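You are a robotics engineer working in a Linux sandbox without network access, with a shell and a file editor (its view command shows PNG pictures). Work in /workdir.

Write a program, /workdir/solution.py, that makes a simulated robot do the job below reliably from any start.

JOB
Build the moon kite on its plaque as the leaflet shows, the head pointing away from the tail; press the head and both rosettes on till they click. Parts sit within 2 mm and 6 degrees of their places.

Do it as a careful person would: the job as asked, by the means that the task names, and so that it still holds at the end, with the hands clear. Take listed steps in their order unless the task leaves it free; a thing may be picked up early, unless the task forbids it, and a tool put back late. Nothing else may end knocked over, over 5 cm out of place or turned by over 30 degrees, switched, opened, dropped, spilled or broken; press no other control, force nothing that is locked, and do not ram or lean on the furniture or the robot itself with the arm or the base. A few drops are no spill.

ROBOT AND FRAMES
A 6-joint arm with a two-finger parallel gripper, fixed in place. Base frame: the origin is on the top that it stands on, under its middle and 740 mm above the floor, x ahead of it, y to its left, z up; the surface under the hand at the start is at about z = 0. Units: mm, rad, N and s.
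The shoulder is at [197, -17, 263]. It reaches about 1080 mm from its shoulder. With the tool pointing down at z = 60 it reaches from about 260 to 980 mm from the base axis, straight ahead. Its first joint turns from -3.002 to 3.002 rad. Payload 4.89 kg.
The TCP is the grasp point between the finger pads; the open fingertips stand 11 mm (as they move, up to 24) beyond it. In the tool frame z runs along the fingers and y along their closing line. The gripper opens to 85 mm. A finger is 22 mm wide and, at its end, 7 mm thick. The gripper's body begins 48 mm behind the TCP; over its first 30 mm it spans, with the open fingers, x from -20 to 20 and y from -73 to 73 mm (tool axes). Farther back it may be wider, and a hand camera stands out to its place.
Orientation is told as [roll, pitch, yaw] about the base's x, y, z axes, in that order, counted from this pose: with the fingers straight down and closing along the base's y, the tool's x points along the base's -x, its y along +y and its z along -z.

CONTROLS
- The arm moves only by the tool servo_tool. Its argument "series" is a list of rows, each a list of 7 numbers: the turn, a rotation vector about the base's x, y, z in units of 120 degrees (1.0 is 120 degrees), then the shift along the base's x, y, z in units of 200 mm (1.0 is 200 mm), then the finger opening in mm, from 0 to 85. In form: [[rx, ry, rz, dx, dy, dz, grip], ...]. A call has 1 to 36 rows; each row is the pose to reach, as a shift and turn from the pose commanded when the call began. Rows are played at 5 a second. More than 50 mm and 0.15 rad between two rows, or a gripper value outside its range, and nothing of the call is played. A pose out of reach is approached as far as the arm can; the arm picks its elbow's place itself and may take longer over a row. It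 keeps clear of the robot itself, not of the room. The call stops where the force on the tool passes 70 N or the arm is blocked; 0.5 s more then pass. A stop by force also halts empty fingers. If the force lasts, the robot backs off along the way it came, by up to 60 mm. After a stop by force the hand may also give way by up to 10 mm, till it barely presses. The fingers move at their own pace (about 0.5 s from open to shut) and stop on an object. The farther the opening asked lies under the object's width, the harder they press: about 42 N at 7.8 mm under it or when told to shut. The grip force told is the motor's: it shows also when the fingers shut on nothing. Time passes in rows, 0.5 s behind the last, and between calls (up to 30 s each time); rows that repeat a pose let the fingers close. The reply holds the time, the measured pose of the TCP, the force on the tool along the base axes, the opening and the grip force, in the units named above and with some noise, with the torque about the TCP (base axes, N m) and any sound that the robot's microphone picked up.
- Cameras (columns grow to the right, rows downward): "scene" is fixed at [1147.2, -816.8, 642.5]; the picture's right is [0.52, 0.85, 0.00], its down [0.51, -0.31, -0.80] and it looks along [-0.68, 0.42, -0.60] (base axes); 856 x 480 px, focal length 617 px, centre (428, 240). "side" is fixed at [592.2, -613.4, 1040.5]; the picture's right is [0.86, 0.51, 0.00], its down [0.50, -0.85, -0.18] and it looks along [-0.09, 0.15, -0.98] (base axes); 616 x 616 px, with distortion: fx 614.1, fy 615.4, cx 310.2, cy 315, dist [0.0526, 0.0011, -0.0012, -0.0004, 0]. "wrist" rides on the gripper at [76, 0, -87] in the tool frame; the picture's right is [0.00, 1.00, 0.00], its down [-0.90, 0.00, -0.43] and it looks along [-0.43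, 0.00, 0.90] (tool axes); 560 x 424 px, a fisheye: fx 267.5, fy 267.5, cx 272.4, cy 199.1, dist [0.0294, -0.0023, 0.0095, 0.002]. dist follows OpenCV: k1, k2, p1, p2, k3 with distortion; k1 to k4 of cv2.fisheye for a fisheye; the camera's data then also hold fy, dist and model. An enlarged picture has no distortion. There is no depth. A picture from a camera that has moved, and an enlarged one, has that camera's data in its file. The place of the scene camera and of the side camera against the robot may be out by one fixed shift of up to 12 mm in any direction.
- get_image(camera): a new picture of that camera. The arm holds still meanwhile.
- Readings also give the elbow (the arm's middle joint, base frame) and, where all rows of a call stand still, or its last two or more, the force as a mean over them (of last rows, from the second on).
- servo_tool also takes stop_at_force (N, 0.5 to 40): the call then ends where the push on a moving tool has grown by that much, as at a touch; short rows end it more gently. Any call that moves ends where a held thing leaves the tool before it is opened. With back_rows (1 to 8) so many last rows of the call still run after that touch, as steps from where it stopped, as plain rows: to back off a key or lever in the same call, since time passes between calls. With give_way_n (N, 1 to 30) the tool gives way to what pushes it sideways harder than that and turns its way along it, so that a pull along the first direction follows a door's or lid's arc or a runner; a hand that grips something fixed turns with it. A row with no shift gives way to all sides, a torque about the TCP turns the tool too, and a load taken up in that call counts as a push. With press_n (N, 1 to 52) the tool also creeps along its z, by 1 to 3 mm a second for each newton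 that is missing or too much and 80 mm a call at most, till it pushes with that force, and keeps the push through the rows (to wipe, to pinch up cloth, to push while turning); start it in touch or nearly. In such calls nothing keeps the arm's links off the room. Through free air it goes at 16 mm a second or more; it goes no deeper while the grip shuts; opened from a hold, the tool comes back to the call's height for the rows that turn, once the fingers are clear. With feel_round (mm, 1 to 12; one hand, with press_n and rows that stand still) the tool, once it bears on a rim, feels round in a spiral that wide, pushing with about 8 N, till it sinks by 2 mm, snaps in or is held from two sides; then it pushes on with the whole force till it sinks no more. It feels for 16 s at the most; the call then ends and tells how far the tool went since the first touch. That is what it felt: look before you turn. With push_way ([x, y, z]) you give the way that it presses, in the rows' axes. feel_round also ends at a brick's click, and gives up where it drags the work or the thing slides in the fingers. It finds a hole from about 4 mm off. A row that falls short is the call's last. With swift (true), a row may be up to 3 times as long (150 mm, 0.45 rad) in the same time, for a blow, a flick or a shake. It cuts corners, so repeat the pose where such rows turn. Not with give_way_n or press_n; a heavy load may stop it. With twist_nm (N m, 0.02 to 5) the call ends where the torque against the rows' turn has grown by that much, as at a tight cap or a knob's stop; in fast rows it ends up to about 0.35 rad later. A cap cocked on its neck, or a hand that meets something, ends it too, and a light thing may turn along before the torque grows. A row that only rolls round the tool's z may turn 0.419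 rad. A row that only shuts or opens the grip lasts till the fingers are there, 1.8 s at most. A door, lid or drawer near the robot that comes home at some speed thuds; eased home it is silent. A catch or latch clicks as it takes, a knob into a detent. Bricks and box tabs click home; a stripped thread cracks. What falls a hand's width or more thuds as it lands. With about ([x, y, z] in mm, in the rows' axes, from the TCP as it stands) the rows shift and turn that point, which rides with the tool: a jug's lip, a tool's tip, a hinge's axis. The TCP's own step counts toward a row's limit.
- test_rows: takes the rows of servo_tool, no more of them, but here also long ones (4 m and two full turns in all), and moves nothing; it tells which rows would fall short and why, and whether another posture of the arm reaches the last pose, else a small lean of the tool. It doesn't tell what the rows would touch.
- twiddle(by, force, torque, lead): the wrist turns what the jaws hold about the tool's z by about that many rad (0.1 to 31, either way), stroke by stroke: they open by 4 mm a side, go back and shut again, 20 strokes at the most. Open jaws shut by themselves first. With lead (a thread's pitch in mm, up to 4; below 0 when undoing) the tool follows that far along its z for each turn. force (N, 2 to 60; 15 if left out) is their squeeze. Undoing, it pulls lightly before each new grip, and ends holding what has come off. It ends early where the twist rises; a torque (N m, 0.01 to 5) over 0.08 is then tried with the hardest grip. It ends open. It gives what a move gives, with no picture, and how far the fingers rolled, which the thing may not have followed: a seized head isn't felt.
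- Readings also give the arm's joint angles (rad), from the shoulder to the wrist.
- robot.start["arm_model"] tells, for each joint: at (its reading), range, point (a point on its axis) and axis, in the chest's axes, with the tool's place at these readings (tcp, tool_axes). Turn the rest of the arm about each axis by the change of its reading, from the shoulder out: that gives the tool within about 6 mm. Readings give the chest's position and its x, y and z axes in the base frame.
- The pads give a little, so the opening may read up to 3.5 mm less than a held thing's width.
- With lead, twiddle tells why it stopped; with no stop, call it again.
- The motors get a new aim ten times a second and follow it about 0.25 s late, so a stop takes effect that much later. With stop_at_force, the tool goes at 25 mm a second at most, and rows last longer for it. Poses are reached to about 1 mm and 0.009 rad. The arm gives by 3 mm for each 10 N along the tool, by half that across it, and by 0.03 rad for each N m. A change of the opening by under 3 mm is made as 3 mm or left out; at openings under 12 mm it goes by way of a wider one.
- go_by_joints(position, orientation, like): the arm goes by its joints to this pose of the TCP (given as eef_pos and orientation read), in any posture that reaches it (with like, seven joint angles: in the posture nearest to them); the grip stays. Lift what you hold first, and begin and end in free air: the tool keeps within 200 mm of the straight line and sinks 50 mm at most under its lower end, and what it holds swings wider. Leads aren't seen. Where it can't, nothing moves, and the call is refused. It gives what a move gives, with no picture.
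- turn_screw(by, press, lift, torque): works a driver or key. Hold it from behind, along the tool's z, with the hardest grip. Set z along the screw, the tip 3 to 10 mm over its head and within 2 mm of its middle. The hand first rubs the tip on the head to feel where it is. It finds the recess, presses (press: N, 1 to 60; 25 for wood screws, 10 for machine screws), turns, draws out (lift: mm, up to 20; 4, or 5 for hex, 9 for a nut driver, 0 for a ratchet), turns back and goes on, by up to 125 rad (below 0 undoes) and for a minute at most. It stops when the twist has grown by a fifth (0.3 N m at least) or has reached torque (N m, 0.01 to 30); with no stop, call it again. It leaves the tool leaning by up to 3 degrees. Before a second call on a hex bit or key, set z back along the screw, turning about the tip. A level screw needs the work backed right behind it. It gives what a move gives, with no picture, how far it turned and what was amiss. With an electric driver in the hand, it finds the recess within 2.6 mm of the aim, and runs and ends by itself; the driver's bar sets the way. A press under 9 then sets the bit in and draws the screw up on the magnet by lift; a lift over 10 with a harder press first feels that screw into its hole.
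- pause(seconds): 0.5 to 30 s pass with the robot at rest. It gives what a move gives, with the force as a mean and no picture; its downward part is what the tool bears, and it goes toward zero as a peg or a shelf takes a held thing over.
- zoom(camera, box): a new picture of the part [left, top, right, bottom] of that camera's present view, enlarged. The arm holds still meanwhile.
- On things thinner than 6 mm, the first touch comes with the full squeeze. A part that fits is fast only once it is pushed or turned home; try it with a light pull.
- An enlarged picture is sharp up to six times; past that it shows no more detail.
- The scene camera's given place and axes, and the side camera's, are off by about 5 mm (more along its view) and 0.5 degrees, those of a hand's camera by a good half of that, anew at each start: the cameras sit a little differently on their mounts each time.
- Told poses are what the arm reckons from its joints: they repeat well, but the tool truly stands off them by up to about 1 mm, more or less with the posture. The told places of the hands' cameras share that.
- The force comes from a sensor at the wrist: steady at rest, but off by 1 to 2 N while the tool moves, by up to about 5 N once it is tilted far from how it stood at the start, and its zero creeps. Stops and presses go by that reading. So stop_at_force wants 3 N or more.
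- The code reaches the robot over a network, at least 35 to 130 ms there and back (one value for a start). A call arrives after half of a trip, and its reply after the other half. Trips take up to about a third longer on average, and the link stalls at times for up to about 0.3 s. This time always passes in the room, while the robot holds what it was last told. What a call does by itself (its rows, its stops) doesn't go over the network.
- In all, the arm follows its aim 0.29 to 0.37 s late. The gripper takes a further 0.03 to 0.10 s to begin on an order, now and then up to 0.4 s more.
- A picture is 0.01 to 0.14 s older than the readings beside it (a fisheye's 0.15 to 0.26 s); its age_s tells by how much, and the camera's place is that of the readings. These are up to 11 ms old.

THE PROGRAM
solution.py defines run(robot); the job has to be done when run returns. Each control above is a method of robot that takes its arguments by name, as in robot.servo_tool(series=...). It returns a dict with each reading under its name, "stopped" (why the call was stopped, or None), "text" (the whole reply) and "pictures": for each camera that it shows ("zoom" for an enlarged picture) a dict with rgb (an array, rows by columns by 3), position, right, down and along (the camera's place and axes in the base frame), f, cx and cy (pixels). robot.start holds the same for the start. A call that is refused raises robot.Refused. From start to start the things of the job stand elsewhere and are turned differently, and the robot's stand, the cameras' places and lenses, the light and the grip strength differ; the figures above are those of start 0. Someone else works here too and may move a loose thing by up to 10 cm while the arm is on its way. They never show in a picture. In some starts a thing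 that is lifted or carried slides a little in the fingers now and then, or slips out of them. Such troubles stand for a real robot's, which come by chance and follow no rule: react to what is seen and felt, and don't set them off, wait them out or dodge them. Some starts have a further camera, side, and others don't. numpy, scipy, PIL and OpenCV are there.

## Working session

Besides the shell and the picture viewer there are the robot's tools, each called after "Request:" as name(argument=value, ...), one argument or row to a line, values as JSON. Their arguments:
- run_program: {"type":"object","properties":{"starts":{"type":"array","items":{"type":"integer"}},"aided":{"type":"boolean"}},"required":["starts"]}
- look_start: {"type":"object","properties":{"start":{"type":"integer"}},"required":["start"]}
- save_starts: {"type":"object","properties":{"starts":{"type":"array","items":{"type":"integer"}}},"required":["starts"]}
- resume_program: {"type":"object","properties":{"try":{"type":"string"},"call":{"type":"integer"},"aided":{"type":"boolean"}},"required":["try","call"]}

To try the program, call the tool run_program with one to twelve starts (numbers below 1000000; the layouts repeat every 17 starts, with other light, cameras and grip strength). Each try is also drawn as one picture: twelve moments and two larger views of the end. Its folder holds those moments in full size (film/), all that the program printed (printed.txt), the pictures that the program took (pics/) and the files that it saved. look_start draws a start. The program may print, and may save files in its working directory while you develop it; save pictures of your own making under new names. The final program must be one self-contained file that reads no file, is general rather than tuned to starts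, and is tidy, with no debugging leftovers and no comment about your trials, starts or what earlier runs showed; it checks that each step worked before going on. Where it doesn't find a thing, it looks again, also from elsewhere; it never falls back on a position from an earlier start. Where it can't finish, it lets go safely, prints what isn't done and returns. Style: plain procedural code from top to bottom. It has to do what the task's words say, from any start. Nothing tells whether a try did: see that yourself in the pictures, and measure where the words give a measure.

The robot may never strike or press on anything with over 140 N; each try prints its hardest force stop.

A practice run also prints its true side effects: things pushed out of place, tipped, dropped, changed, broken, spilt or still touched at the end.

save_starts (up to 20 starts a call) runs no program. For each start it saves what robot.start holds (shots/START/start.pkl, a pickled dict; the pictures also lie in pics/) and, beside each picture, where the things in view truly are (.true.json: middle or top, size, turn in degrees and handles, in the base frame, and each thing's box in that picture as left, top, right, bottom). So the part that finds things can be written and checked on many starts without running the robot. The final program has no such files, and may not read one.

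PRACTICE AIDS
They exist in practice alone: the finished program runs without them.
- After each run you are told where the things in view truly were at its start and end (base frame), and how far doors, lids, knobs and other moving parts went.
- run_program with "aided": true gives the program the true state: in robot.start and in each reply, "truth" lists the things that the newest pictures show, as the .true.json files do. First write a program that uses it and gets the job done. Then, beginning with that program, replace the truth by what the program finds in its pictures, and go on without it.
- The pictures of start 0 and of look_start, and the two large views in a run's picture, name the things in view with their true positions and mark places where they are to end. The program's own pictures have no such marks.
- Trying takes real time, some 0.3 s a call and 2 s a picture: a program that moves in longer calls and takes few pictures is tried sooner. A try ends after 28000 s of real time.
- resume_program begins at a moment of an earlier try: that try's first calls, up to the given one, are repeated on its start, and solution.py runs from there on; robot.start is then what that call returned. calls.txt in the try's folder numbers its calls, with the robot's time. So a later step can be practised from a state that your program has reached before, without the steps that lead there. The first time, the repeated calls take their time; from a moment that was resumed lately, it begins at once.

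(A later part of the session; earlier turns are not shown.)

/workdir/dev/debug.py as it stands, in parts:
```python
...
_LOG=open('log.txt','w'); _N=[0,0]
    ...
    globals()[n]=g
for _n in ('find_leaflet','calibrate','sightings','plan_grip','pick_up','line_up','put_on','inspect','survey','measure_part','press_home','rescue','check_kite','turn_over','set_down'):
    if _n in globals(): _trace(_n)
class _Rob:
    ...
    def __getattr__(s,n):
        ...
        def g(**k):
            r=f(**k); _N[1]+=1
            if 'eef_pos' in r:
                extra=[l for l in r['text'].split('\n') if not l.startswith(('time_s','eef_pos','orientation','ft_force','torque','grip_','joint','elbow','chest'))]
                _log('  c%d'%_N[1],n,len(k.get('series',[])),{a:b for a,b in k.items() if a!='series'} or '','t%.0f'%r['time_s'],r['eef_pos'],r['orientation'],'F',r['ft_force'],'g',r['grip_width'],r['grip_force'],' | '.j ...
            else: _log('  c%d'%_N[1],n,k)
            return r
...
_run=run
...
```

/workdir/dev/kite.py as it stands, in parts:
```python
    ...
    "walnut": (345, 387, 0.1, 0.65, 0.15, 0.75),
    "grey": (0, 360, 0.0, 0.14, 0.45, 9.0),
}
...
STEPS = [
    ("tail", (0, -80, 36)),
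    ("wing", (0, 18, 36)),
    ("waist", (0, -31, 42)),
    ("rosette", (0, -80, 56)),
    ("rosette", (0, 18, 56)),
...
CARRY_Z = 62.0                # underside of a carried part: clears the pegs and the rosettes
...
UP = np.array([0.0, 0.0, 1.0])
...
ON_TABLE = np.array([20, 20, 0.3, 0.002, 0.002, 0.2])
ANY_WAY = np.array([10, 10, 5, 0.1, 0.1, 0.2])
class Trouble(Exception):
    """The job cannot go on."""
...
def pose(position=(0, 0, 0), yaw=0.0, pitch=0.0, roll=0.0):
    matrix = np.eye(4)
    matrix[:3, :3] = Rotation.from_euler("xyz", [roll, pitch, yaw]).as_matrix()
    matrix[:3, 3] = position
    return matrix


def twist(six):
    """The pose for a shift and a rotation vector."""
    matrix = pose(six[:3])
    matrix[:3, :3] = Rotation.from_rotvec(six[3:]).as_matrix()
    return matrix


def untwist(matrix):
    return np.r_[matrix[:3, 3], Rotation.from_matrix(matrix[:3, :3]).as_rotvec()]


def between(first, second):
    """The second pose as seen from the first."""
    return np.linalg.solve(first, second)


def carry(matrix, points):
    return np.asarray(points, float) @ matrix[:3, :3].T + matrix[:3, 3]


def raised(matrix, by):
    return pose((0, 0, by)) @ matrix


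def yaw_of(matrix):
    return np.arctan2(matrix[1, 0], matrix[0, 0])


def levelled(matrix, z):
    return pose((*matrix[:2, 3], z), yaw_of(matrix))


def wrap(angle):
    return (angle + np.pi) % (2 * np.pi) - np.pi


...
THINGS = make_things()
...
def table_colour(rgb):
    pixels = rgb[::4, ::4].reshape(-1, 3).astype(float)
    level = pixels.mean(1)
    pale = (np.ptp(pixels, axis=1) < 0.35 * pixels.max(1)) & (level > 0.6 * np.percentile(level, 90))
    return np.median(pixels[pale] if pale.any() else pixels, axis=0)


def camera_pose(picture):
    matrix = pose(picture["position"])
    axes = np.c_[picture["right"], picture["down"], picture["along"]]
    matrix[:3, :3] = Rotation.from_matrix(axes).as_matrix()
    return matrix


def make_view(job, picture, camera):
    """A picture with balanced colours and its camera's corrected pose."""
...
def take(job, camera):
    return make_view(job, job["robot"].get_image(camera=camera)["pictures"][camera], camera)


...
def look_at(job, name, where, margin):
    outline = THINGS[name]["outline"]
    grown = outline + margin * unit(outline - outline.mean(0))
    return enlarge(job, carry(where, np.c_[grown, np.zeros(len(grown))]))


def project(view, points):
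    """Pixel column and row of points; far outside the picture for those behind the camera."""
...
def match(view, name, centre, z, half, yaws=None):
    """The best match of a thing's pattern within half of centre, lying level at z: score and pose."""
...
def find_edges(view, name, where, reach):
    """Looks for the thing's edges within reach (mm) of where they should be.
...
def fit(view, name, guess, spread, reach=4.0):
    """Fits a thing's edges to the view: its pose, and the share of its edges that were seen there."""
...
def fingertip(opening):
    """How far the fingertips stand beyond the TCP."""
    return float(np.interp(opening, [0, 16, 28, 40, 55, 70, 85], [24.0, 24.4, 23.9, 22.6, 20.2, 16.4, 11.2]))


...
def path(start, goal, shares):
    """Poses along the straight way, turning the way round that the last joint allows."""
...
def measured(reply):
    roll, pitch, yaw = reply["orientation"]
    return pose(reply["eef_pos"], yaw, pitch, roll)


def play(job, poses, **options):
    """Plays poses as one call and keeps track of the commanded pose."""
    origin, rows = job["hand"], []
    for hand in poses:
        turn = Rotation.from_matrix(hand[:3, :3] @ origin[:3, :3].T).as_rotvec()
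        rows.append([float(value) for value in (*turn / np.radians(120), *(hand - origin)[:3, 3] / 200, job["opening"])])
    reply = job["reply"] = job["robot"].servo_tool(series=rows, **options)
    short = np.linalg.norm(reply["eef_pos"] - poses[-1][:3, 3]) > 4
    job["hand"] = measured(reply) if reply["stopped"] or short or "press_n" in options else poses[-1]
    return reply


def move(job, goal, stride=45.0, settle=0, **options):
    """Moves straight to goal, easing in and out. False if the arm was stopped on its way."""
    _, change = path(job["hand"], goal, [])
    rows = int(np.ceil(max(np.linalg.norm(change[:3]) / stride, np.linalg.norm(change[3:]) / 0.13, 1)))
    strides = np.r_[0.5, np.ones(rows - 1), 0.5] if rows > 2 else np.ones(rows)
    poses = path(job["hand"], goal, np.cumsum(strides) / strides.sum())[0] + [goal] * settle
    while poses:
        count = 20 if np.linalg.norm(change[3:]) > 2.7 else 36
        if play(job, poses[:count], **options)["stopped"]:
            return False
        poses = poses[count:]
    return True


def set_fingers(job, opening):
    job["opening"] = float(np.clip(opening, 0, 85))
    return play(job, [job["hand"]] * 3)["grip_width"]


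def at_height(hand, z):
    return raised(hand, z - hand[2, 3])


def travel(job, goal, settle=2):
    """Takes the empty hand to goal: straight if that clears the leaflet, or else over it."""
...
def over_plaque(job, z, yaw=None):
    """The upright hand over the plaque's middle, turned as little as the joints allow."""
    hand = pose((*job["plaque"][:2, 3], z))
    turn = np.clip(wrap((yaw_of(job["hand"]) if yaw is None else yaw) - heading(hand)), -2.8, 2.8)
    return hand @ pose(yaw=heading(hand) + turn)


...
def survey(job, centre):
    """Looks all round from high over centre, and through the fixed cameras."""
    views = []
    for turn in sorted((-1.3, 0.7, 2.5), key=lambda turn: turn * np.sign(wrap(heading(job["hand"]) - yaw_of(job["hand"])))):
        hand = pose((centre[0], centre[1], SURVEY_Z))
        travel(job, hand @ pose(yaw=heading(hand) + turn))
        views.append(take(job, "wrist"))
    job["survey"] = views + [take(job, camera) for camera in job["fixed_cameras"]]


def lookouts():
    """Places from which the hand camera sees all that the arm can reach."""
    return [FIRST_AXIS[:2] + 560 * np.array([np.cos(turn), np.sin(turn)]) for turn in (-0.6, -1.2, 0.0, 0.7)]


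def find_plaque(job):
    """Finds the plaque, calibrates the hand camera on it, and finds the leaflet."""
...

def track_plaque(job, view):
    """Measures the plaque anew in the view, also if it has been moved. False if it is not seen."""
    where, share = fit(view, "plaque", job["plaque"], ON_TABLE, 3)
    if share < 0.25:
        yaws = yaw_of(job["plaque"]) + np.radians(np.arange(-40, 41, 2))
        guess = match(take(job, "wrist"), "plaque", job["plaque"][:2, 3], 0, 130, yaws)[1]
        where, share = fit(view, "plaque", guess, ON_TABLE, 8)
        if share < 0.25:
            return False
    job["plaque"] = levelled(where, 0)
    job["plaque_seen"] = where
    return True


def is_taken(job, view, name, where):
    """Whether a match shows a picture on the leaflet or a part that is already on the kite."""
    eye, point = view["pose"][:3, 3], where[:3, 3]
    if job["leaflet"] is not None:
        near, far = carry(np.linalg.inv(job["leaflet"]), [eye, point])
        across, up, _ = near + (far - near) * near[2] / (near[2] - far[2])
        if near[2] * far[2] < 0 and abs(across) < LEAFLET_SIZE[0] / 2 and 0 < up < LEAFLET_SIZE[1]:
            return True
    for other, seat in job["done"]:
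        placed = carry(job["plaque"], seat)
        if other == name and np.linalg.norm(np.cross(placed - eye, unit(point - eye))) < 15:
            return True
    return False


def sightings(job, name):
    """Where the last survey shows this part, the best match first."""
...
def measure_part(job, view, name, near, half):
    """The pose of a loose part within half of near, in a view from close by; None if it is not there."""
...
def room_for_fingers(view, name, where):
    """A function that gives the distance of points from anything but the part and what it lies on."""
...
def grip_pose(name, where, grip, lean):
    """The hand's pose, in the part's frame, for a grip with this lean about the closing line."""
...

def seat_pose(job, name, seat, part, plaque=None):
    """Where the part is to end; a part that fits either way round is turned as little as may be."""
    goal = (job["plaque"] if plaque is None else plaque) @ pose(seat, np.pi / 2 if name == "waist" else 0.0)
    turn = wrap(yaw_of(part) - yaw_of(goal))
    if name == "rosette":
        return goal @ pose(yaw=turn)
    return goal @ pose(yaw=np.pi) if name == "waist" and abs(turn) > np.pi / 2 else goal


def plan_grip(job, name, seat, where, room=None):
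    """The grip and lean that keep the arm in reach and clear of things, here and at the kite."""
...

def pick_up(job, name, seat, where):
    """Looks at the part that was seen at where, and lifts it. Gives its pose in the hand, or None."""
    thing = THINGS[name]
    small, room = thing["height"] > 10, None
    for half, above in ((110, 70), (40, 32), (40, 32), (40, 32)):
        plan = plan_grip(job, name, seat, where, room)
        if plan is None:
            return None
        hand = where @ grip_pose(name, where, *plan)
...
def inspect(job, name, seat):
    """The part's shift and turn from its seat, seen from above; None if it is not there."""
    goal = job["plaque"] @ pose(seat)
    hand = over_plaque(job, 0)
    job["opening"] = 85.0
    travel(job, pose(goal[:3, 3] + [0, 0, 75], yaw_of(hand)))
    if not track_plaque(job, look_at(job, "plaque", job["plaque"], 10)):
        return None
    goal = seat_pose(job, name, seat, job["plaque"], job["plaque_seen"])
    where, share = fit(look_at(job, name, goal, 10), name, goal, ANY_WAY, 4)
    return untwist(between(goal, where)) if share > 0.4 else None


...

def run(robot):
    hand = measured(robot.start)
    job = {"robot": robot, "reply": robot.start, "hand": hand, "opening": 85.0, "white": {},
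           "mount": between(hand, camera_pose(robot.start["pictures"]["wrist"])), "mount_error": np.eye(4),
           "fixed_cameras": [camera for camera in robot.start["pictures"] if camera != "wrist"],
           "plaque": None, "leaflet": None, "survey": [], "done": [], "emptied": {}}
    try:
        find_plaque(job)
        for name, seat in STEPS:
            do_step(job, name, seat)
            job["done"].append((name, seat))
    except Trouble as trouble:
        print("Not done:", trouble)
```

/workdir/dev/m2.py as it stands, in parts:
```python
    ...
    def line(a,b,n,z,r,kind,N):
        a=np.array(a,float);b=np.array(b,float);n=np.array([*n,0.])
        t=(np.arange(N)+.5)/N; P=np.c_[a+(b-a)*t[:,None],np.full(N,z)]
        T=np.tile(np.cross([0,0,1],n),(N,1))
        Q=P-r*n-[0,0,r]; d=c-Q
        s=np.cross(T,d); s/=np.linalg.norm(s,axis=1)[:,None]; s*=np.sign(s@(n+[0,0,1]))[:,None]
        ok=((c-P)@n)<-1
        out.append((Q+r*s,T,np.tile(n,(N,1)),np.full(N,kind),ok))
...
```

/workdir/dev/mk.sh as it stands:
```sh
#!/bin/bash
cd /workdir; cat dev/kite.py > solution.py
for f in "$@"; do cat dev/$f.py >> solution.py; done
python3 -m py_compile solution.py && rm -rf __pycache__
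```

```bash
cd /workdir && cat > dev/t4.py <<'EOF'
import sys,pickle,json; sys.path.insert(0,'dev')
from kite import *
np.set_printoptions(suppress=True,precision=2,linewidth=200)
def load(p):
    d=json.load(open(p+'.json')); d['rgb']=cv2.imread(p+'.png')[...,::-1].copy(); return d
job=dict(white={'wrist':table_colour(load('runs/006_start0/pics/000_wrist')['rgb'])},mount_error=twist(np.array([1.08,.86,-1.29,-.15/57.3,.13/57.3,.33/57.3])))
v=make_view(job,load('runs/006_start0/pics/173_wrist'),'wrist')
w,s=fit(v,'plaque',pose((543.79,-360.06,0),np.radians(5.77)),ON_TABLE,3); print(w[:3,3],np.degrees(yaw_of(w)),s)
im=np.clip(v['rgb'][...,::-1]*170,0,255).astype(np.uint8).copy(); im=cv2.resize(im,None,fx=2,fy=2)
for p in project(v,carry(w,find_edges(v,'plaque',w,.6)[0])): cv2.circle(im,tuple(int((a*2+.5)*16) for a in p),24,(0,255,0),-1,cv2.LINE_AA,4)
cv2.imwrite('v/a.png',im)
EOF
python3 dev/t4.py
```

```text
[ 543.97 -359.86    0.16] 5.854154392218352 0.13909774436090225
```

View /workdir/v/a.png

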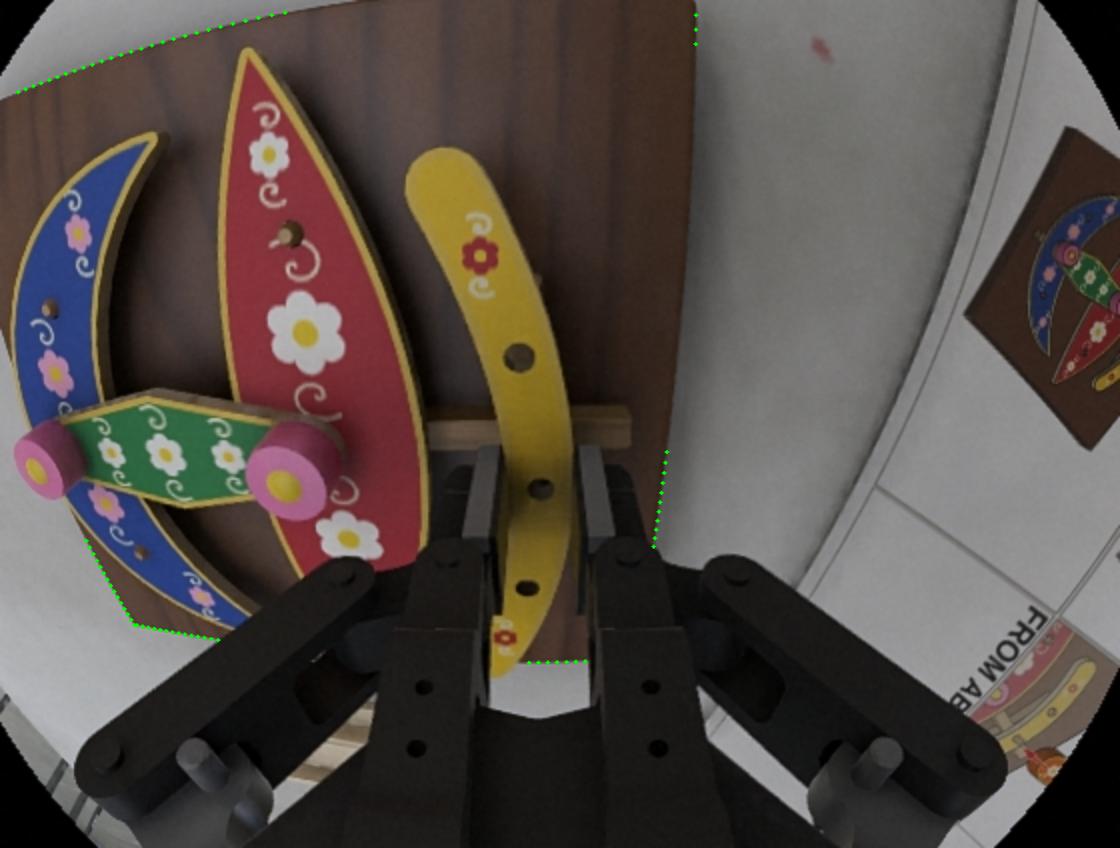

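```bash
cd /workdir && python3 - <<'EOF'
s=open('dev/kite.py').read()
def rep(a,b,n=1):
    global s
    assert s.count(a)>=1,a
    s=s.replace(a,b)
rep('"grey": (0, 360, 0.0, 0.14, 0.45, 9.0)','"grey": (0, 360, 0.0, 0.14, 0.35, 9.0)')
a=s.index('def play(job'); b=s.index('def move(job')
s=s[:a]+'''def play(job, poses, **options):
    """Plays poses as one call, and keeps track of the commanded pose and of what was heard."""
    origin, rows = job["hand"], []
    for hand in poses:
        turn = Rotation.from_matrix(hand[:3, :3] @ origin[:3, :3].T).as_rotvec()
        rows.append([float(value) for value in (*turn / np.radians(120), *(hand - origin)[:3, 3] / 200, job["opening"])])
    reply = job["reply"] = job["robot"].servo_tool(series=rows, **options)
    job["clicked"] |= any(sound in line for line in reply["text"].splitlines() if line.startswith("heard")
                          for sound in ("snap", "click"))
    job["hand"] = poses[-1]
    astray = untwist(between(poses[-1], measured(reply)))
    free = np.linalg.norm(reply["ft_force"]) < 3
    if reply["stopped"] or (free and np.linalg.norm(astray[:3]) > 4):
        job["hand"], job["readings"] = measured(reply), 1
    elif free and len(poses) > 2 and np.allclose(poses[-1], poses[-3]):
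        job["readings"] += 1
        job["hand"] = poses[-1] @ twist(astray / job["readings"])
    return reply


'''+s[b:]
a=s.index('def track_plaque(job'); b=s.index('def is_taken(job')
s=s[:a]+'''def track_plaque(job):
    """Measures the plaque from where the hand is, also if it has been moved. False if it is not seen."""
    view, guess = take(job, "wrist"), levelled(job["plaque"], 0)
    for reach in (3, 9):
        where = fit(view, "plaque", guess, ON_TABLE, reach)[0]
        facing = np.abs(find_edges(view, "plaque", where, 0.6)[1] @ where[:3, :3])
        lengthways = facing[:, 0] > facing[:, 1]
        if min(lengthways.sum(), (~lengthways).sum()) >= 15:
            job["plaque"] = where
            return True
        guess = match(view, "plaque", guess[:2, 3], 0, 130, yaw_of(guess) + np.radians(np.arange(-40, 41, 2)))[1]
    return False


def locate_plaque(job):
    """Measures the plaque, if need be from higher up. False if the hand had to move for it."""
    if track_plaque(job):
        return True
    for z in (170, 260):
        travel(job, over_plaque(job, z), settle=3)
        if track_plaque(job):
            return False
    raise Trouble("the plaque was lost from sight")


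'''+s[b:]
rep('''def seat_pose(job, name, seat, part, plaque=None):''','def seat_pose(job, name, seat, part):')
rep('''(job["plaque"] if plaque is None else plaque) @ pose(seat''','job["plaque"] @ pose(seat')
rep('''    job["survey"] = views + [take(job, camera) for camera in job["fixed_cameras"]]
''','''    job["survey"] = views + [take(job, camera) for camera in job["fixed_cameras"]]
    job["emptied"] = {}
''')
a=s.index('def pick_up(job')
s=s[:a]+'''def examine(job, name, seat, where):
    """Looks for the part near where, from ever closer. Gives its pose and the grip for it, or None."""
    height = THINGS[name]["height"]
    small, room = height > 10, None
    for close in (False, True, True, True, True):
        plan = plan_grip(job, name, seat, where, room)
        if plan is None:
            return None
        hand = where @ grip_pose(name, where, *plan)
        job["opening"] = plan[0][3] + (10 if small else 14) if close else 85.0
        turn = abs(wrap(yaw_of(hand) - yaw_of(job["hand"])))
        if not close or np.linalg.norm((hand - job["hand"])[:2, 3]) > 25 or turn > 0.3:
            travel(job, raised(hand, max(32 if close else 70, CARRY_Z + 30 - hand[2, 3])))
        if close:
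            move(job, raised(hand, 32), settle=3)
        view = look_at(job, name, where, 12 if close else 45)
        seen = measure_part(job, view, name, where, 40)
        if seen is None or np.linalg.norm((seen - where)[:2, 3]) > 20:
            view = take(job, "wrist")
            seen = measure_part(job, view, name, where, 140)
            if seen is None:
                return None
        if name == "rosette":
            seen = seen @ pose(yaw=yaw_of(where) - yaw_of(seen))
        elif name == "waist" and abs(wrap(yaw_of(seen) - yaw_of(where))) > np.pi / 2:
            seen = seen @ pose(yaw=np.pi)
        if seen[2, 2] > np.cos(0.04):
            seen = levelled(seen, seen[2, 3])
        shift, where = untwist(between(where, seen)), seen
        if close and np.linalg.norm(shift[:3]) < 6 and np.linalg.norm(shift[3:]) < 0.15:
            return where, plan
        if small:
            room = room_for_fingers(view, name, where)
    return None


def grasp(job, name, where, plan):
    """Grips the part and lifts it. Gives its pose in the hand, or None."""
    width = plan[0][3]
    hand = where @ grip_pose(name, where, *plan)
    move(job, hand @ pose((0, 0, 16)))
    if not move(job, hand, stride=4, stop_at_force=5):
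        if job["hand"][2, 3] - hand[2, 3] > 3:
            move(job, raised(job["hand"], 50))
            return None
        move(job, raised(job["hand"], fingertip(width) - fingertip(job["opening"]) + 0.5))
    if abs(set_fingers(job, width - 12) - width) > 4:
        set_fingers(job, width + 10)
        move(job, raised(job["hand"], 50))
        return None
    hold = between(measured(job["reply"]), where)
    move(job, raised(job["hand"], max(CARRY_Z + THINGS[name]["height"] - where[2, 3], 25)), stride=15)
    return hold


def fetch(job, name, seat, hints):
    """Finds the part, first at the hinted places, and lifts it. Gives where it lay and its pose in the hand."""
    for centre in [None, job["plaque"][:2, 3]] + lookouts():
        if centre is not None:
            survey(job, centre)
        for where in hints + sightings(job, name)[:3]:
            for _ in range(3):
                found = examine(job, name, seat, where)
                if found is None:
                    break
                where, hold = found[0], grasp(job, name, *found)
                if hold is not None:
                    job["emptied"].setdefault(name, []).append(where)
                    return where, hold
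        hints = []
    raise Trouble(f"the {name} was not found, or could not be gripped")


# ---------------------------------------------------------------- putting on

def holding(job):
    return job["reply"]["grip_width"] > job["opening"] + 2.5


def push(job):
    return job["reply"]["ft_force"][2]


def see_in_hand(job, name, hold):
    """Measures the held part, which may have slid. Gives its pose in the hand, or None."""
    view = look_at(job, name, job["hand"] @ hold, 8)
    where, share = fit(view, name, view["hand"] @ hold, ANY_WAY, 3)
    for tilt in (0, 0.15, -0.15, 0.3, -0.3):
        if share > 0.55:
            break
        guess = view["hand"] @ pose(hold[:3, 3], pitch=tilt) @ pose(-hold[:3, 3]) @ hold
        yaws = yaw_of(guess) + np.radians([0] if name == "rosette" else np.arange(-30, 31, 2))
        level = match(view, name, guess[:2, 3], guess[2, 3], 20, yaws)[1]
        guess = level @ between(levelled(guess, guess[2, 3]), guess)
        where, share = max((where, share), fit(view, name, guess, ANY_WAY, 6), key=lambda item: item[1])
    return between(view["hand"], where) if share > 0.3 else None


def seated_hand(job, name, seat, hold):
    """The hand's pose at which the held part is in its place."""
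    return seat_pose(job, name, seat, job["hand"] @ hold) @ np.linalg.inv(hold)


def off_seat(job, name, seat, hold):
    """The held part's shift and turn from its place."""
    part = measured(job["reply"]) @ hold
    return untwist(between(seat_pose(job, name, seat, part), part))


def carry_to(job, name, hold, place):
    """Carries the held part over a place, high enough to pass the pegs; wide turns are made over the plaque."""
    z = CARRY_Z + THINGS[name]["height"]
    part = job["hand"] @ hold
    stations = [at_height(part, max(z, part[2, 3])), at_height(place, z)]
    if abs(wrap(yaw_of(place) - yaw_of(part))) > 0.5:
        stations[1:1] = [pose((*job["plaque"][:2, 3], z), yaw_of(each)) for each in (part, place)]
    for station in stations:
        hand = station @ np.linalg.inv(hold)
        if holding(job) and np.abs(hand - job["hand"]).max() > 0.02:
            move(job, hand, stride=25)
    return holding(job)


def line_up(job, name, seat, hold):
    """Brings the held part just over its pegs. Gives its pose in the hand, or None."""
    hover = (49.0 if name in ("bow", "head") else 55.0) + THINGS[name]["height"] - seat[2]
    for _ in range(6):
        error = off_seat(job, name, seat, hold)
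        if np.linalg.norm(error[:2]) > 8 or abs(error[5]) > 0.1:
            if not carry_to(job, name, hold, seat_pose(job, name, seat, job["hand"] @ hold)):
                return None
        move(job, raised(seated_hand(job, name, seat, hold), hover), stride=10, settle=3)
        if not holding(job):
            return None
        if not locate_plaque(job):
            continue
        hold = see_in_hand(job, name, hold)
        if hold is None:
            return None
        error = off_seat(job, name, seat, hold)
        if np.linalg.norm(error[:2]) < 2 and np.linalg.norm(error[3:]) < 0.04:
            return hold
    return None


def let_go(job):
    set_fingers(job, job["reply"]["grip_width"] + 12)
    move(job, raised(job["hand"], 30), stride=15)


def set_down(job, name, hold, place):
    """Lays the held part down where it was taken from."""
    if carry_to(job, name, hold, place):
        hand = place @ np.linalg.inv(hold)
        move(job, hand, stride=5, stop_at_force=4)
        let_go(job)


def press(job, limit):
    """Pushes straight down, ever harder, till a click is heard or the force has reached limit; then eases off."""
    start = job["hand"]
    for _ in range(12):
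        if job["clicked"] or push(job) > limit - 2 or job["reply"]["stopped"]:
            break
        move(job, raised(job["hand"], -np.clip(0.3 * (limit - push(job)), 0.7, 2.5)), stride=1.3, settle=2)
        if start[2, 3] - job["reply"]["eef_pos"][2] > 6:
            break
    move(job, at_height(job["hand"], job["reply"]["eef_pos"][2]), stride=4, settle=1)


def put_on(job, name, seat, hold):
    """Lets the held part down on its pegs and lets go; one that clicks is pressed. False if that failed."""
    clicks = THINGS[name]["height"] > 10
    for nudge in [(0, 0), (0, 0), (0.8, 0), (-0.8, 0), (0, 0.8), (0, -0.8)]:
        hold = line_up(job, name, seat, hold)
        if hold is None:
            return False
        goal = pose((*nudge, 0)) @ seated_hand(job, name, seat, hold)
        start = at_height(goal, job["hand"][2, 3])
        move(job, start, settle=1)
        job["clicked"] = False
        move(job, raised(goal, -0.5), stride=2.5, settle=2, stop_at_force=8)
        hold = see_in_hand(job, name, hold) if holding(job) else None
        if hold is None:
            return False
        error = off_seat(job, name, seat, hold)
        if np.linalg.norm(error[:2]) < 2 and error[2] < 4.5 and np.linalg.norm(error[3:]) < 0.1:
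            if name == "head" and abs(error[5]) > 0.02 and not job["clicked"]:
                move(job, job["hand"] @ hold @ pose(yaw=-error[5]) @ np.linalg.inv(hold), settle=2)
            if clicks:
                press(job, 22)
            let_go(job)
            return True
        move(job, start, stride=5)
    return False


def inspect(job, name, seat):
    """Looks at the part's place from above. Gives the pose of the part there, or None."""
    job["opening"] = 85.0
    for _ in range(3):
        travel(job, pose(carry(job["plaque"], seat) + [0, 0, 75], yaw_of(over_plaque(job, 0))), settle=3)
        before = job["plaque"]
        if locate_plaque(job) and np.linalg.norm((job["plaque"] - before)[:3, 3]) < 15:
            break
    place = seat_pose(job, name, seat, job["plaque"])
    where, share = fit(look_at(job, name, place, 10), name, place, ANY_WAY, 4)
    return where if share > 0.35 else None


def in_place(job, name, seat, where, high=1.5):
    if where is None:
        return False
    error = untwist(between(seat_pose(job, name, seat, where), where))
    return np.linalg.norm(error[:2]) < 1.6 and error[2] < high and np.linalg.norm(error[3:]) < 0.08


def press_home(job, name, seat):
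    """Presses on the part with the tips of the shut fingers."""
    hand = pose(carry(job["plaque"], seat) + fingertip(0) * UP, yaw_of(job["hand"]))
    job["opening"] = 0.0
    move(job, raised(hand, 12), settle=4)
    move(job, hand, stride=3, stop_at_force=8)
    job["reply"] = dict(job["reply"], stopped=None)
    press(job, 56)
    move(job, raised(job["hand"], 25), stride=15)


def do_step(job, name, seat):
    """Fetches a part and puts it on, anew if it is dropped or does not sit right."""
    hints = []
    for _ in range(8):
        lay, hold = fetch(job, name, seat, hints)
        if put_on(job, name, seat, hold):
            where = inspect(job, name, seat)
            if THINGS[name]["height"] > 10 and not job["clicked"] and in_place(job, name, seat, where, 5):
                press_home(job, name, seat)
                where = inspect(job, name, seat)
            if in_place(job, name, seat, where):
                return
            hints = [seat_pose(job, name, seat, job["plaque"]) if where is None else where]
        elif holding(job):
            set_down(job, name, hold, lay)
            hints = [lay]
        else:
            part = job["hand"] @ hold
            hints = [levelled(part, min(part[2, 3], 30))]
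    raise Trouble(f"the {name} did not go on")


def run(robot):
    hand = measured(robot.start)
    job = {"robot": robot, "reply": robot.start, "hand": hand, "readings": 5, "opening": 85.0, "clicked": False,
           "mount": between(hand, camera_pose(robot.start["pictures"]["wrist"])), "mount_error": np.eye(4),
           "fixed_cameras": [camera for camera in robot.start["pictures"] if camera != "wrist"], "white": {},
           "plaque": None, "leaflet": None, "survey": [], "done": [], "emptied": {}}
    try:
        find_plaque(job)
        for name, seat in STEPS:
            do_step(job, name, seat)
            job["done"].append((name, seat))
        print("The kite is built.")
    except (Trouble, robot.Refused) as trouble:
        print("Not done:", trouble)
    travel(job, raised(job["hand"], 100))
'''
open('dev/kite.py','w').write(s)
d=open('dev/debug.py').read()
d=d.replace("'plan_grip','pick_up','line_up'","'examine','grasp','fetch','track_plaque','off_seat','see_in_hand','press','line_up'").replace("'measure_part',","")
d=d.replace("""'F',r['ft_force'],""","""'F',r['ft_force'],'STOP '+str(r['stopped']) if r['stopped'] else '',""").replace("'joint','elbow','chest')","'joint','elbow','chest','mean force')")
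d=d.replace("""def run(robot):
    _run(_Rob(robot))""","""def run(robot):
    _run(_Rob(robot))
    _LOG.flush(); L=open('log.txt').read()
    print('n: fetch %d, put_on False %d, descents %d, survey %d, press_home %d, snaps %d, stops %d'%(L.count('> fetch'),L.count('< put_on False'),L.count("'stop_at_force': 8"),L.count('> survey'),L.count('> press_home'),L.count('snap'),L.count('STOP')), set(l.split('heard:')[1] for l in L.split('\\n') if 'heard:' in l))""")
open('dev/debug.py','w').write(d)
EOF
dev/mk.sh debug
```

```text
(no output)
```

Request:
run_program(
  starts=[0,1,2,3],
)

```text
start 0: the program ran to its end; ended at 810 s after 579 calls; force stops 0; side effects: none; picture: runs/007_start0/film.png
truly, at the start (base frame, mm): kite plaque middle [543.0, -360.0, 26.0], turned 6.0 degrees; crescent tail middle [272.0, -309.0, 21.0], turned 3.0 degrees; kite wing middle [280.0, -416.0, 21.0], turned -2.0 degrees; humming bow middle [790.0, -437.0, 21.0], turned 2.0 degrees; waist piece middle [790.0, -367.0, 21.0], turned 92.0 degrees; rosette middle [712.0, -383.0, 7.0], turned 16.0 degrees; rosette middle [648.0, -530.0, 7.0], turned 32.0 degrees; kite head middle [810.0, -262.0, 7.0], turned 44.0 degrees
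truly, at the end (base frame, mm): kite plaque middle [543.0, -360.0, 26.0], turned 6.0 degrees; crescent tail middle [550.0, -419.0, 33.0], turned 6.0 degrees; kite wing middle [541.0, -336.0, 33.0], turned 6.0 degrees; humming bow middle [536.0, -286.0, 33.0], turned 6.0 degrees; waist piece middle [546.0, -391.0, 39.0], turned 6.0 degrees; rosette middle [541.0, -343.0, 49.0], turned 17.0 degrees; rosette middle [551.0, -440.0, 49.0], turned 33.0 degrees; kite head middle [812.0, -255.0, 7.0], turned 51.0 degrees; leaflet middle [567.0, -49.0, 133.0], turned -5.0 degrees
Not done: the head did not go on
n: fetch 14, put_on False 8, descents 6, survey 1, press_home 0, snaps 2, stops 1 {' snap'}

start 1: the program ran to its end; ended at 832 s after 653 calls; force stops 0; side effects: none; picture: runs/007_start1/film.png
truly, at the start (base frame, mm): kite plaque middle [559.0, -214.0, 26.0], turned -3.0 degrees; crescent tail middle [279.0, -205.0, 21.0], turned 0.0 degrees; kite wing middle [303.0, -312.0, 21.0], turned 3.0 degrees; humming bow middle [790.0, -337.0, 21.0], turned 2.0 degrees; waist piece middle [790.0, -267.0, 21.0], turned 92.0 degrees; rosette middle [807.0, -475.0, 7.0], turned 143.0 degrees; rosette middle [937.0, -208.0, 7.0], turned -126.0 degrees; kite head middle [692.0, -405.0, 7.0], turned -76.0 degrees
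truly, at the end (base frame, mm): kite plaque middle [559.0, -214.0, 26.0], turned -3.0 degrees; crescent tail middle [556.0, -273.0, 33.0], turned -3.0 degrees; kite wing middle [560.0, -190.0, 33.0], turned -3.0 degrees; humming bow middle [563.0, -140.0, 33.0], turned -3.0 degrees; waist piece middle [557.0, -245.0, 39.0], turned 177.0 degrees; rosette middle [554.0, -294.0, 49.0], turned 143.0 degrees; rosette middle [560.0, -196.0, 49.0], turned -126.0 degrees; kite head middle [694.0, -409.0, 7.0], turned -81.0 degrees
Not done: the head did not go on
n: fetch 14, put_on False 8, descents 54, survey 1, press_home 0, snaps 2, stops 51 {' snap'}

start 2: the program ran to its end; ended at 806 s after 658 calls; force stops 0; side effects: none; picture: runs/007_start2/film.png
truly, at the start (base frame, mm): kite plaque middle [530.0, -364.0, 26.0], turned -2.0 degrees; crescent tail middle [278.0, -314.0, 21.0], turned -2.0 degrees; kite wing middle [280.0, -416.0, 21.0], turned -2.0 degrees; humming bow middle [790.0, -437.0, 21.0], turned 2.0 degrees; waist piece middle [790.0, -367.0, 21.0], turned 92.0 degrees; rosette middle [877.0, -287.0, 7.0], turned -134.0 degrees; rosette middle [772.0, -286.0, 7.0], turned 78.0 degrees; kite head middle [788.0, -496.0, 7.0], turned -125.0 degrees
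truly, at the end (base frame, mm): kite plaque middle [530.0, -364.0, 26.0], turned -3.0 degrees; crescent tail middle [527.0, -422.0, 33.0], turned -2.0 degrees; kite wing middle [530.0, -340.0, 33.0], turned -3.0 degrees; humming bow middle [533.0, -289.0, 33.0], turned -2.0 degrees; waist piece middle [529.0, -395.0, 39.0], turned 177.0 degrees; rosette middle [531.0, -346.0, 49.0], turned -134.0 degrees; rosette middle [526.0, -444.0, 49.0], turned 78.0 degrees; kite head middle [797.0, -495.0, 7.0], turned -128.0 degrees
Not done: the head did not go on
n: fetch 14, put_on False 8, descents 54, survey 1, press_home 0, snaps 2, stops 51 {' snap'}

start 3: the program ran to its end; ended at 994 s after 627 calls; force stops 0; side effects: none; picture: runs/007_start3/film.png
truly, at the start (base frame, mm): kite plaque middle [560.0, -323.0, 26.0], turned -179.0 degrees; crescent tail middle [280.0, -258.0, 21.0], turned 8.0 degrees; kite wing middle [280.0, -366.0, 21.0], turned -2.0 degrees; humming bow middle [790.0, -387.0, 21.0], turned 2.0 degrees; waist piece middle [790.0, -305.0, 21.0], turned 92.0 degrees; rosette middle [776.0, -493.0, 7.0], turned -88.0 degrees; rosette middle [748.0, -118.0, 7.0], turned -67.0 degrees; kite head middle [927.0, -371.0, 7.0], turned 131.0 degrees; leaflet middle [463.0, -73.0, 133.0], turned 1.0 degrees
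truly, at the end (base frame, mm): kite plaque middle [559.0, -323.0, 26.0], turned -179.0 degrees; crescent tail middle [558.0, -264.0, 33.0], turned -179.0 degrees; kite wing middle [559.0, -347.0, 33.0], turned -179.0 degrees; humming bow middle [560.0, -398.0, 33.0], turned -179.0 degrees; waist piece middle [559.0, -292.0, 39.0], turned -179.0 degrees; rosette middle [558.0, -243.0, 49.0], turned -87.0 degrees; rosette middle [559.0, -341.0, 49.0], turned -68.0 degrees; kite head middle [928.0, -465.0, 7.0], turned 136.0 degrees
Not done: the head did not go on
n: fetch 14, put_on False 8, descents 6, survey 2, press_home 0, snaps 2, stops 6 {' snap'}
```

```bash
cd /workdir; for s in 0 1; do echo == $s; awk '/> fetch head/{f=1} f' runs/007_start$s/log.txt | grep -v "zoom\|get_image" | cut -c1-230 | head -$((60)); done; grep -h STOP runs/007_start?/log.txt | sed 's/.*STOP//' | cut -c1-100 | sed 's/[0-9.]\+/N/g' | sort | uniq -c | sort -rn | head
```

```text
== 0
> fetch head (0, 84, 50)
> sightings head
< sightings ['(800.61 -256.02 14.00 | 0.00 0.00 -176.00)'] cpu 0.9
> examine head (0, 84, 50)
  c151 servo_tool 13  t196 [801.2, -256.2, 96.4] [0.005, 0.0, -1.089] F [-0.1, 0.4, 0.5]  g 85.3 0.1 
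  fit#44 head (816.29 -267.87 14.31 | -0.21 -0.27 43.98) share 0.95 d [-0.08  0.76  0.31 -0.21 -0.27 -0.02] f869
  c153 servo_tool 7  t199 [816.4, -268.0, 96.5] [0.005, 0.002, -0.391] F [0.0, 0.2, 0.5]  g 38.3 0.1 
  c154 servo_tool 3  t200 [816.2, -267.9, 91.3] [0.005, 0.002, -0.391] F [-0.2, 0.2, 1.0]  g 38.3 0.0 
  c155 servo_tool 4  t202 [816.6, -268.2, 58.7] [0.005, 0.002, -0.391] F [0.4, 0.7, 0.6]  g 38.3 0.1 
  fit#45 head (816.37 -267.72 14.00 | -0.06 -0.43 44.12) share 0.96 d [ 0.25  0.84 -0.31 -0.06 -0.43  0.12] f1425
< examine ['(816.37 -267.72 14.00 | 0.00 0.00 44.12)', [[0, 0, 5.12, 28], 0.0]] cpu 0.3
> grasp head ((0, 0, np.float64(5.124286683855352), 28), np.float64(0.0))
  c157 servo_tool 1  t203 [816.5, -268.1, 42.6] [0.005, 0.002, -0.391] F [0.1, 0.0, 1.2]  g 38.3 0.0 
  c158 servo_tool 5 {'stop_at_force': 5} t204 [816.5, -268.0, 26.1] [0.005, 0.002, -0.391] F [0.5, 0.6, 1.3]  g 38.3 0.0 
  c159 servo_tool 3  t206 [816.5, -268.0, 26.2] [0.005, 0.002, -0.391] F [0.5, 0.9, 1.1]  g 27.5 41.9 
  c160 servo_tool 6  t208 [816.3, -268.0, 88.2] [0.005, 0.002, -0.391] F [0.2, 0.2, 0.0]  g 27.5 41.7 
< grasp (-0.21 0.15 -12.20 | -0.22 0.22 66.52) cpu 0.0
< fetch ['(816.37 -267.72 14.00 | 0.00 0.00 44.12)', '(-0.21 0.15 -12.20 | -0.22 0.22 66.52)'] cpu 1.3
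> put_on head (0, 84, 50)
> line_up head (0, 84, 50)
> off_seat head (0, 84, 50)
< off_seat [280.21 -21.96  25.48   0.     0.     0.66] cpu 0.0
  c161 servo_tool 13  t211 [544.5, -359.6, 87.9] [0.005, 0.002, -0.391] F [-0.3, 0.2, 0.3]  g 27.5 41.5 
  c162 servo_tool 7  t213 [544.5, -359.5, 87.5] [0.004, 0.002, -1.056] F [0.2, 0.4, 0.0]  g 27.5 41.7 
  c163 servo_tool 5  t215 [535.2, -276.3, 87.5] [0.003, 0.002, -1.054] F [0.1, -0.4, -0.1]  g 27.5 41.5 
  c164 servo_tool 5  t217 [535.6, -276.6, 74.9] [0.003, 0.002, -1.054] F [-0.2, 0.2, 0.0]  g 27.5 41.4 
> track_plaque
  fit#46 plaque (544.68 -358.36 0.05 | -0.00 -0.00 6.17) share 0.15 d [ 0.43  1.07  0.05 -0.   -0.    0.01] f268
  fit#47 plaque (542.00 -333.60 0.03 | 0.01 -0.00 6.15) share 0.14 d [ 2.11 13.73  0.03  0.01 -0.   -0.  ] f268
< track_plaque False cpu 0.4
  c166 servo_tool 4  t219 [535.3, -276.2, 169.8] [0.003, 0.002, -1.054] F [0.2, 0.3, -0.2]  g 27.5 42.0 
  c167 servo_tool 5  t221 [544.7, -359.8, 170.1] [-0.003, 0.0, -1.054] F [0.2, 0.6, 0.3]  g 27.5 41.6 
> track_plaque
  fit#48 plaque (544.13 -359.71 0.26 | -0.06 -0.06 6.20) share 0.35 d [-0.27 -0.21  0.26 -0.06 -0.06  0.05] f268
< track_plaque True cpu 0.1
> off_seat head (0, 84, 50)
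< off_seat [  0.75 -84.09 107.64  -0.     0.01  -0.  ] cpu 0.0
  c169 servo_tool 6  t223 [535.1, -276.3, 88.0] [0.009, -0.004, -1.056] F [0.5, 0.2, 0.4]  g 27.5 41.9 
  c170 servo_tool 5  t224 [535.2, -276.4, 74.9] [0.007, -0.004, -1.056] F [0.3, -0.1, 0.4]  g 27.5 41.7 
> track_plaque
  fit#49 plaque (544.40 -358.12 0.05 | 0.01 -0.00 6.15) share 0.15 d [ 0.44  1.55  0.05  0.01 -0.   -0.05] f268
  fit#50 plaque (541.75 -333.66 0.04 | -0.01 -0.00 6.15) share 0.14 d [ 2.19 10.85  0.04 -0.01 -0.   -2.04] f268
< track_plaque False cpu 0.4
  c172 servo_tool 4  t226 [535.3, -276.6, 170.2] [0.003, 0.002, -1.056] F [0.3, 0.2, 0.0]  g 27.5 41.8 
  c173 servo_tool 5  t228 [543.6, -360.1, 169.5] [-0.002, 0.002, -1.056] F [0.3, 0.6, 0.0]  g 27.5 41.9 
> track_plaque
  fit#51 plaque (543.93 -359.81 0.14 | -0.04 -0.14 6.18) share 0.36 d [-0.2  -0.08  0.14 -0.04 -0.14 -0.02] f268
< track_plaque True cpu 0.1
> off_seat head (0, 84, 50)
< off_seat [  0.04 -84.11 107.15  -0.     0.01  -0.  ] cpu 0.0
  c175 servo_tool 6  t230 [534.9, -276.2, 87.9] [0.009, -0.004, -1.056] F [-0.2, 0.1, 0.3]  g 27.5 41.3 
  c176 servo_tool 5  t232 [534.6, -276.1, 74.5] [0.009, -0.002, -1.056] F [0.1, -0.1, 0.7]  g 27.5 41.7 
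> track_plaque
  fit#52 plaque (544.32 -357.49 0.06 | 0.02 -0.00 6.14) share 0.15 d [ 0.63  2.26  0.06  0.02 -0.   -0.04] f268
  fit#53 plaque (541.73 -333.48 0.06 | 0.02 -0.00 6.14) share 0.14 d [ 1.97  8.13  0.06  0.02 -0.   -2.04] f268
< track_plaque False cpu 0.4
  c178 servo_tool 4  t234 [535.2, -276.7, 170.2] [0.009, -0.002, -1.056] F [0.1, 0.1, -0.4]  g 27.5 42.1 
  c179 servo_tool 5  t236 [544.1, -360.0, 169.7] [0.0, -0.002, -1.056] F [0.0, 0.9, 0.2]  g 27.5 41.9 
> track_plaque
  fit#54 plaque (544.06 -359.56 0.13 | -0.04 -0.09 6.20) share 0.36 d [ 0.15  0.23  0.13 -0.04 -0.09  0.02] f268
== 1
> fetch head (0, 84, 50)
> sightings head
< sightings ['(683.82 -407.67 14.00 | 0.00 0.00 -72.00)', '(715.71 -408.76 14.00 | 0.00 0.00 140.00)'] cpu 0.8
> examine head (0, 84, 50)
  c154 servo_tool 10  t214 [683.7, -407.5, 96.7] [-0.002, -0.002, -0.094] F [0.2, -0.5, 0.6]  g 85.1 0.1 
  fit#44 head (683.31 -406.62 13.62 | -0.63 -0.06 -76.37) share 0.95 d [-0.38 -0.43 -0.38 -0.63 -0.06 -0.37] f877
  c156 servo_tool 4  t216 [683.4, -407.4, 58.7] [0.002, 0.002, 0.033] F [0.0, -0.3, 0.8]  g 38.4 0.1 
  fit#45 head (683.37 -406.66 13.68 | -0.48 -0.14 -76.33) share 0.96 d [-0.14 -0.71  0.06 -0.48 -0.14 -0.33] f1500
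< examine ['(683.37 -406.66 13.68 | 0.00 0.00 -76.33)', [[0, 0, 1.36, 28], 0.0]] cpu 0.3
> grasp head ((0, 0, np.float64(1.3648474750595656), 28), np.float64(0.0))
  c158 servo_tool 1  t217 [683.5, -407.3, 43.0] [0.002, 0.002, 0.033] F [0.0, 0.0, 0.5]  g 38.4 0.1 
  c159 servo_tool 5 {'stop_at_force': 5} t219 [683.7, -407.5, 26.8] [0.002, 0.002, 0.033] F [0.5, -0.2, 1.0]  g 38.4 0.0 
  c160 servo_tool 3  t220 [683.7, -407.5, 26.9] [0.002, 0.002, 0.033] F [0.3, -0.1, 0.7]  g 27.7 37.8 
  c161 servo_tool 6  t222 [683.5, -407.4, 88.7] [0.002, 0.002, 0.033] F [0.3, -0.3, -0.8]  g 27.7 37.9 
< grasp (-0.27 0.83 -13.22 | 0.09 -0.14 -78.22) cpu 0.0
< fetch ['(683.37 -406.66 13.68 | 0.00 0.00 -76.33)', '(-0.27 0.83 -13.22 | 0.09 -0.14 -78.22)'] cpu 1.1
> put_on head (0, 84, 50)
> line_up head (0, 84, 50)
> off_seat head (0, 84, 50)
< off_seat [ 135.32 -270.17   25.      0.      0.     -1.28] cpu 0.0
  c162 servo_tool 1  t223 [683.5, -407.5, 88.7] [0.002, 0.002, 0.033] F [0.0, -0.4, -0.4]  g 27.7 37.6 
  c163 servo_tool 11  t226 [558.6, -214.3, 89.5] [0.002, 0.002, 0.033] F [0.6, -0.4, -0.7]  g 27.7 38.0 
  c164 servo_tool 11  t229 [559.3, -213.4, 89.1] [0.004, 0.002, 1.309] F [0.2, -0.8, 0.0]  g 27.7 37.7 
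  c165 servo_tool 5  t231 [563.5, -130.0, 89.1] [0.004, 0.002, 1.307] F [0.3, -0.6, -0.5]  g 27.7 37.4 
  c166 servo_tool 5  t233 [563.8, -129.9, 76.1] [0.004, 0.002, 1.307] F [0.6, -0.4, 0.1]  g 27.7 38.0 
> track_plaque
  fit#46 plaque (558.01 -213.80 -0.37 | -0.07 -0.08 -3.06) share 0.35 d [-0.02 -0.19 -0.37 -0.07 -0.08 -0.01] f268
< track_plaque True cpu 0.1
> see_in_hand head
  fit#47 head (563.30 -128.84 62.10 | 0.08 -0.16 -3.02) share 0.51 d [ 0.03  0.53 -0.77  0.11 -0.22  0.32] f1503
  fit#48 head (560.80 -138.72 62.30 | -2.22 -3.65 -18.69) share 0.14 d [ 0.64  0.27 -0.57 -2.17 -3.72  0.57] f1503
  fit#49 head (560.96 -138.08 60.12 | -6.34 -3.49 -24.16) share 0.16 d [ 0.65  1.32 -2.56  2.03 -4.65 -5.36] f1503
  fit#50 head (559.62 -144.00 74.10 | 5.53 -12.14 -4.10) share 0.32 d [ 1.61 -3.42 11.81 -0.98 -8.47 16.43] f1503
  fit#51 head (535.20 -141.91 62.57 | -18.90 7.03 -15.65) share 0.01 d [-22.69  -9.67  -4.7   -2.22   2.68   3.13] f1503
  fit#52 head (559.71 -143.73 73.65 | 6.03 -13.01 -4.17) share 0.32 d [ 1.78 -1.55 11.64 -8.75 -6.7  15.22] f1503
< see_in_hand (0.26 0.90 -13.99 | 0.20 -0.35 -77.91) cpu 0.4
> off_seat head (0, 84, 50)
< off_seat [ 0.5   0.43 12.59  0.   -0.    0.  ] cpu 0.0
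< line_up (0.26 0.90 -13.99 | 0.20 -0.35 -77.91) cpu 0.5
  c169 servo_tool 2  t235 [563.8, -129.9, 76.1] [0.004, 0.002, 1.307] F [0.5, -0.7, 0.1]  g 27.7 38.3 
  c170 servo_tool 9 {'stop_at_force': 8} t237 [563.0, -130.6, 69.8] [0.004, 0.002, 1.307] F [-0.4, 0.2, 2.2] STOP stopped in row 7: the force on the tool changed by as much as was asked; the commanded pose now lies on the row's li
> see_in_hand head
  fit#53 head (562.64 -129.40 55.70 | 0.24 -0.21 -2.99) share 0.54 d [ 0.03  0.1  -0.12  0.14 -0.07  0.05] f1503
  fit#54 head (562.85 -130.46 55.92 | -7.02 -3.81 -7.47) share 0.31 d [ 0.45  9.08  0.08 -6.7  -4.36 11.32] f1503
  fit#55 head (560.00 -145.67 55.13 | -9.07 1.27 -22.24) share 0.02 d [ 2.74 -6.08 -1.51 -0.69  0.08 -3.15] f1503
  fit#56 head (566.30 -141.01 55.32 | 3.48 -2.11 -2.48) share 0.07 d [ 7.13  0.14 -0.77 -4.4   1.57 16.66] f1503
  fit#57 head (563.94 -124.34 41.36 | -21.71 -13.12 -47.30) share 0.15 d [  0.23  18.74  -9.49  -7.22  -6.16 -31.65] f1503
  fit#58 head (562.73 -129.11 55.28 | 0.64 -0.46 -2.88) share 0.54 d [ -0.64   9.49  -3.42 -15.67   5.43  14.15] f1503
< see_in_hand (0.37 0.89 -14.11 | 0.34 -0.43 -77.86) cpu 0.4
> off_seat head (0, 84, 50)
< off_seat [-0.23 -0.2   6.17  0.01 -0.    0.  ] cpu 0.0
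  c172 servo_tool 2  t239 [564.0, -130.7, 75.1] [0.009, 0.009, 1.307] F [0.7, -0.3, 0.0]  g 27.7 38.2 
> line_up head (0, 84, 50)
> off_seat head (0, 84, 50)
< off_seat [ 0.69 -0.33 11.47  0.    0.    0.  ] cpu 0.0
  c173 servo_tool 4  t240 [564.1, -130.6, 76.5] [0.007, 0.009, 1.307] F [0.3, -0.3, -0.5]  g 27.7 38.3 
> track_plaque
  fit#59 plaque (557.94 -213.78 -0.24 | -0.07 -0.06 -3.07) share 0.34 d [-0.07  0.02 -0.24 -0.07 -0.06 -0.02] f268
< track_plaque True cpu 0.1
> see_in_hand head
     96  stopped in row N: the force on the tool changed by as much as was asked; the commanded pose now lie
      8  stopped in row N: the force on the tool changed by as much as was asked; the commanded pose now li
      5  stopped in row N: the arm was blocked (upper arm on something outside); the commanded pose is now t
```

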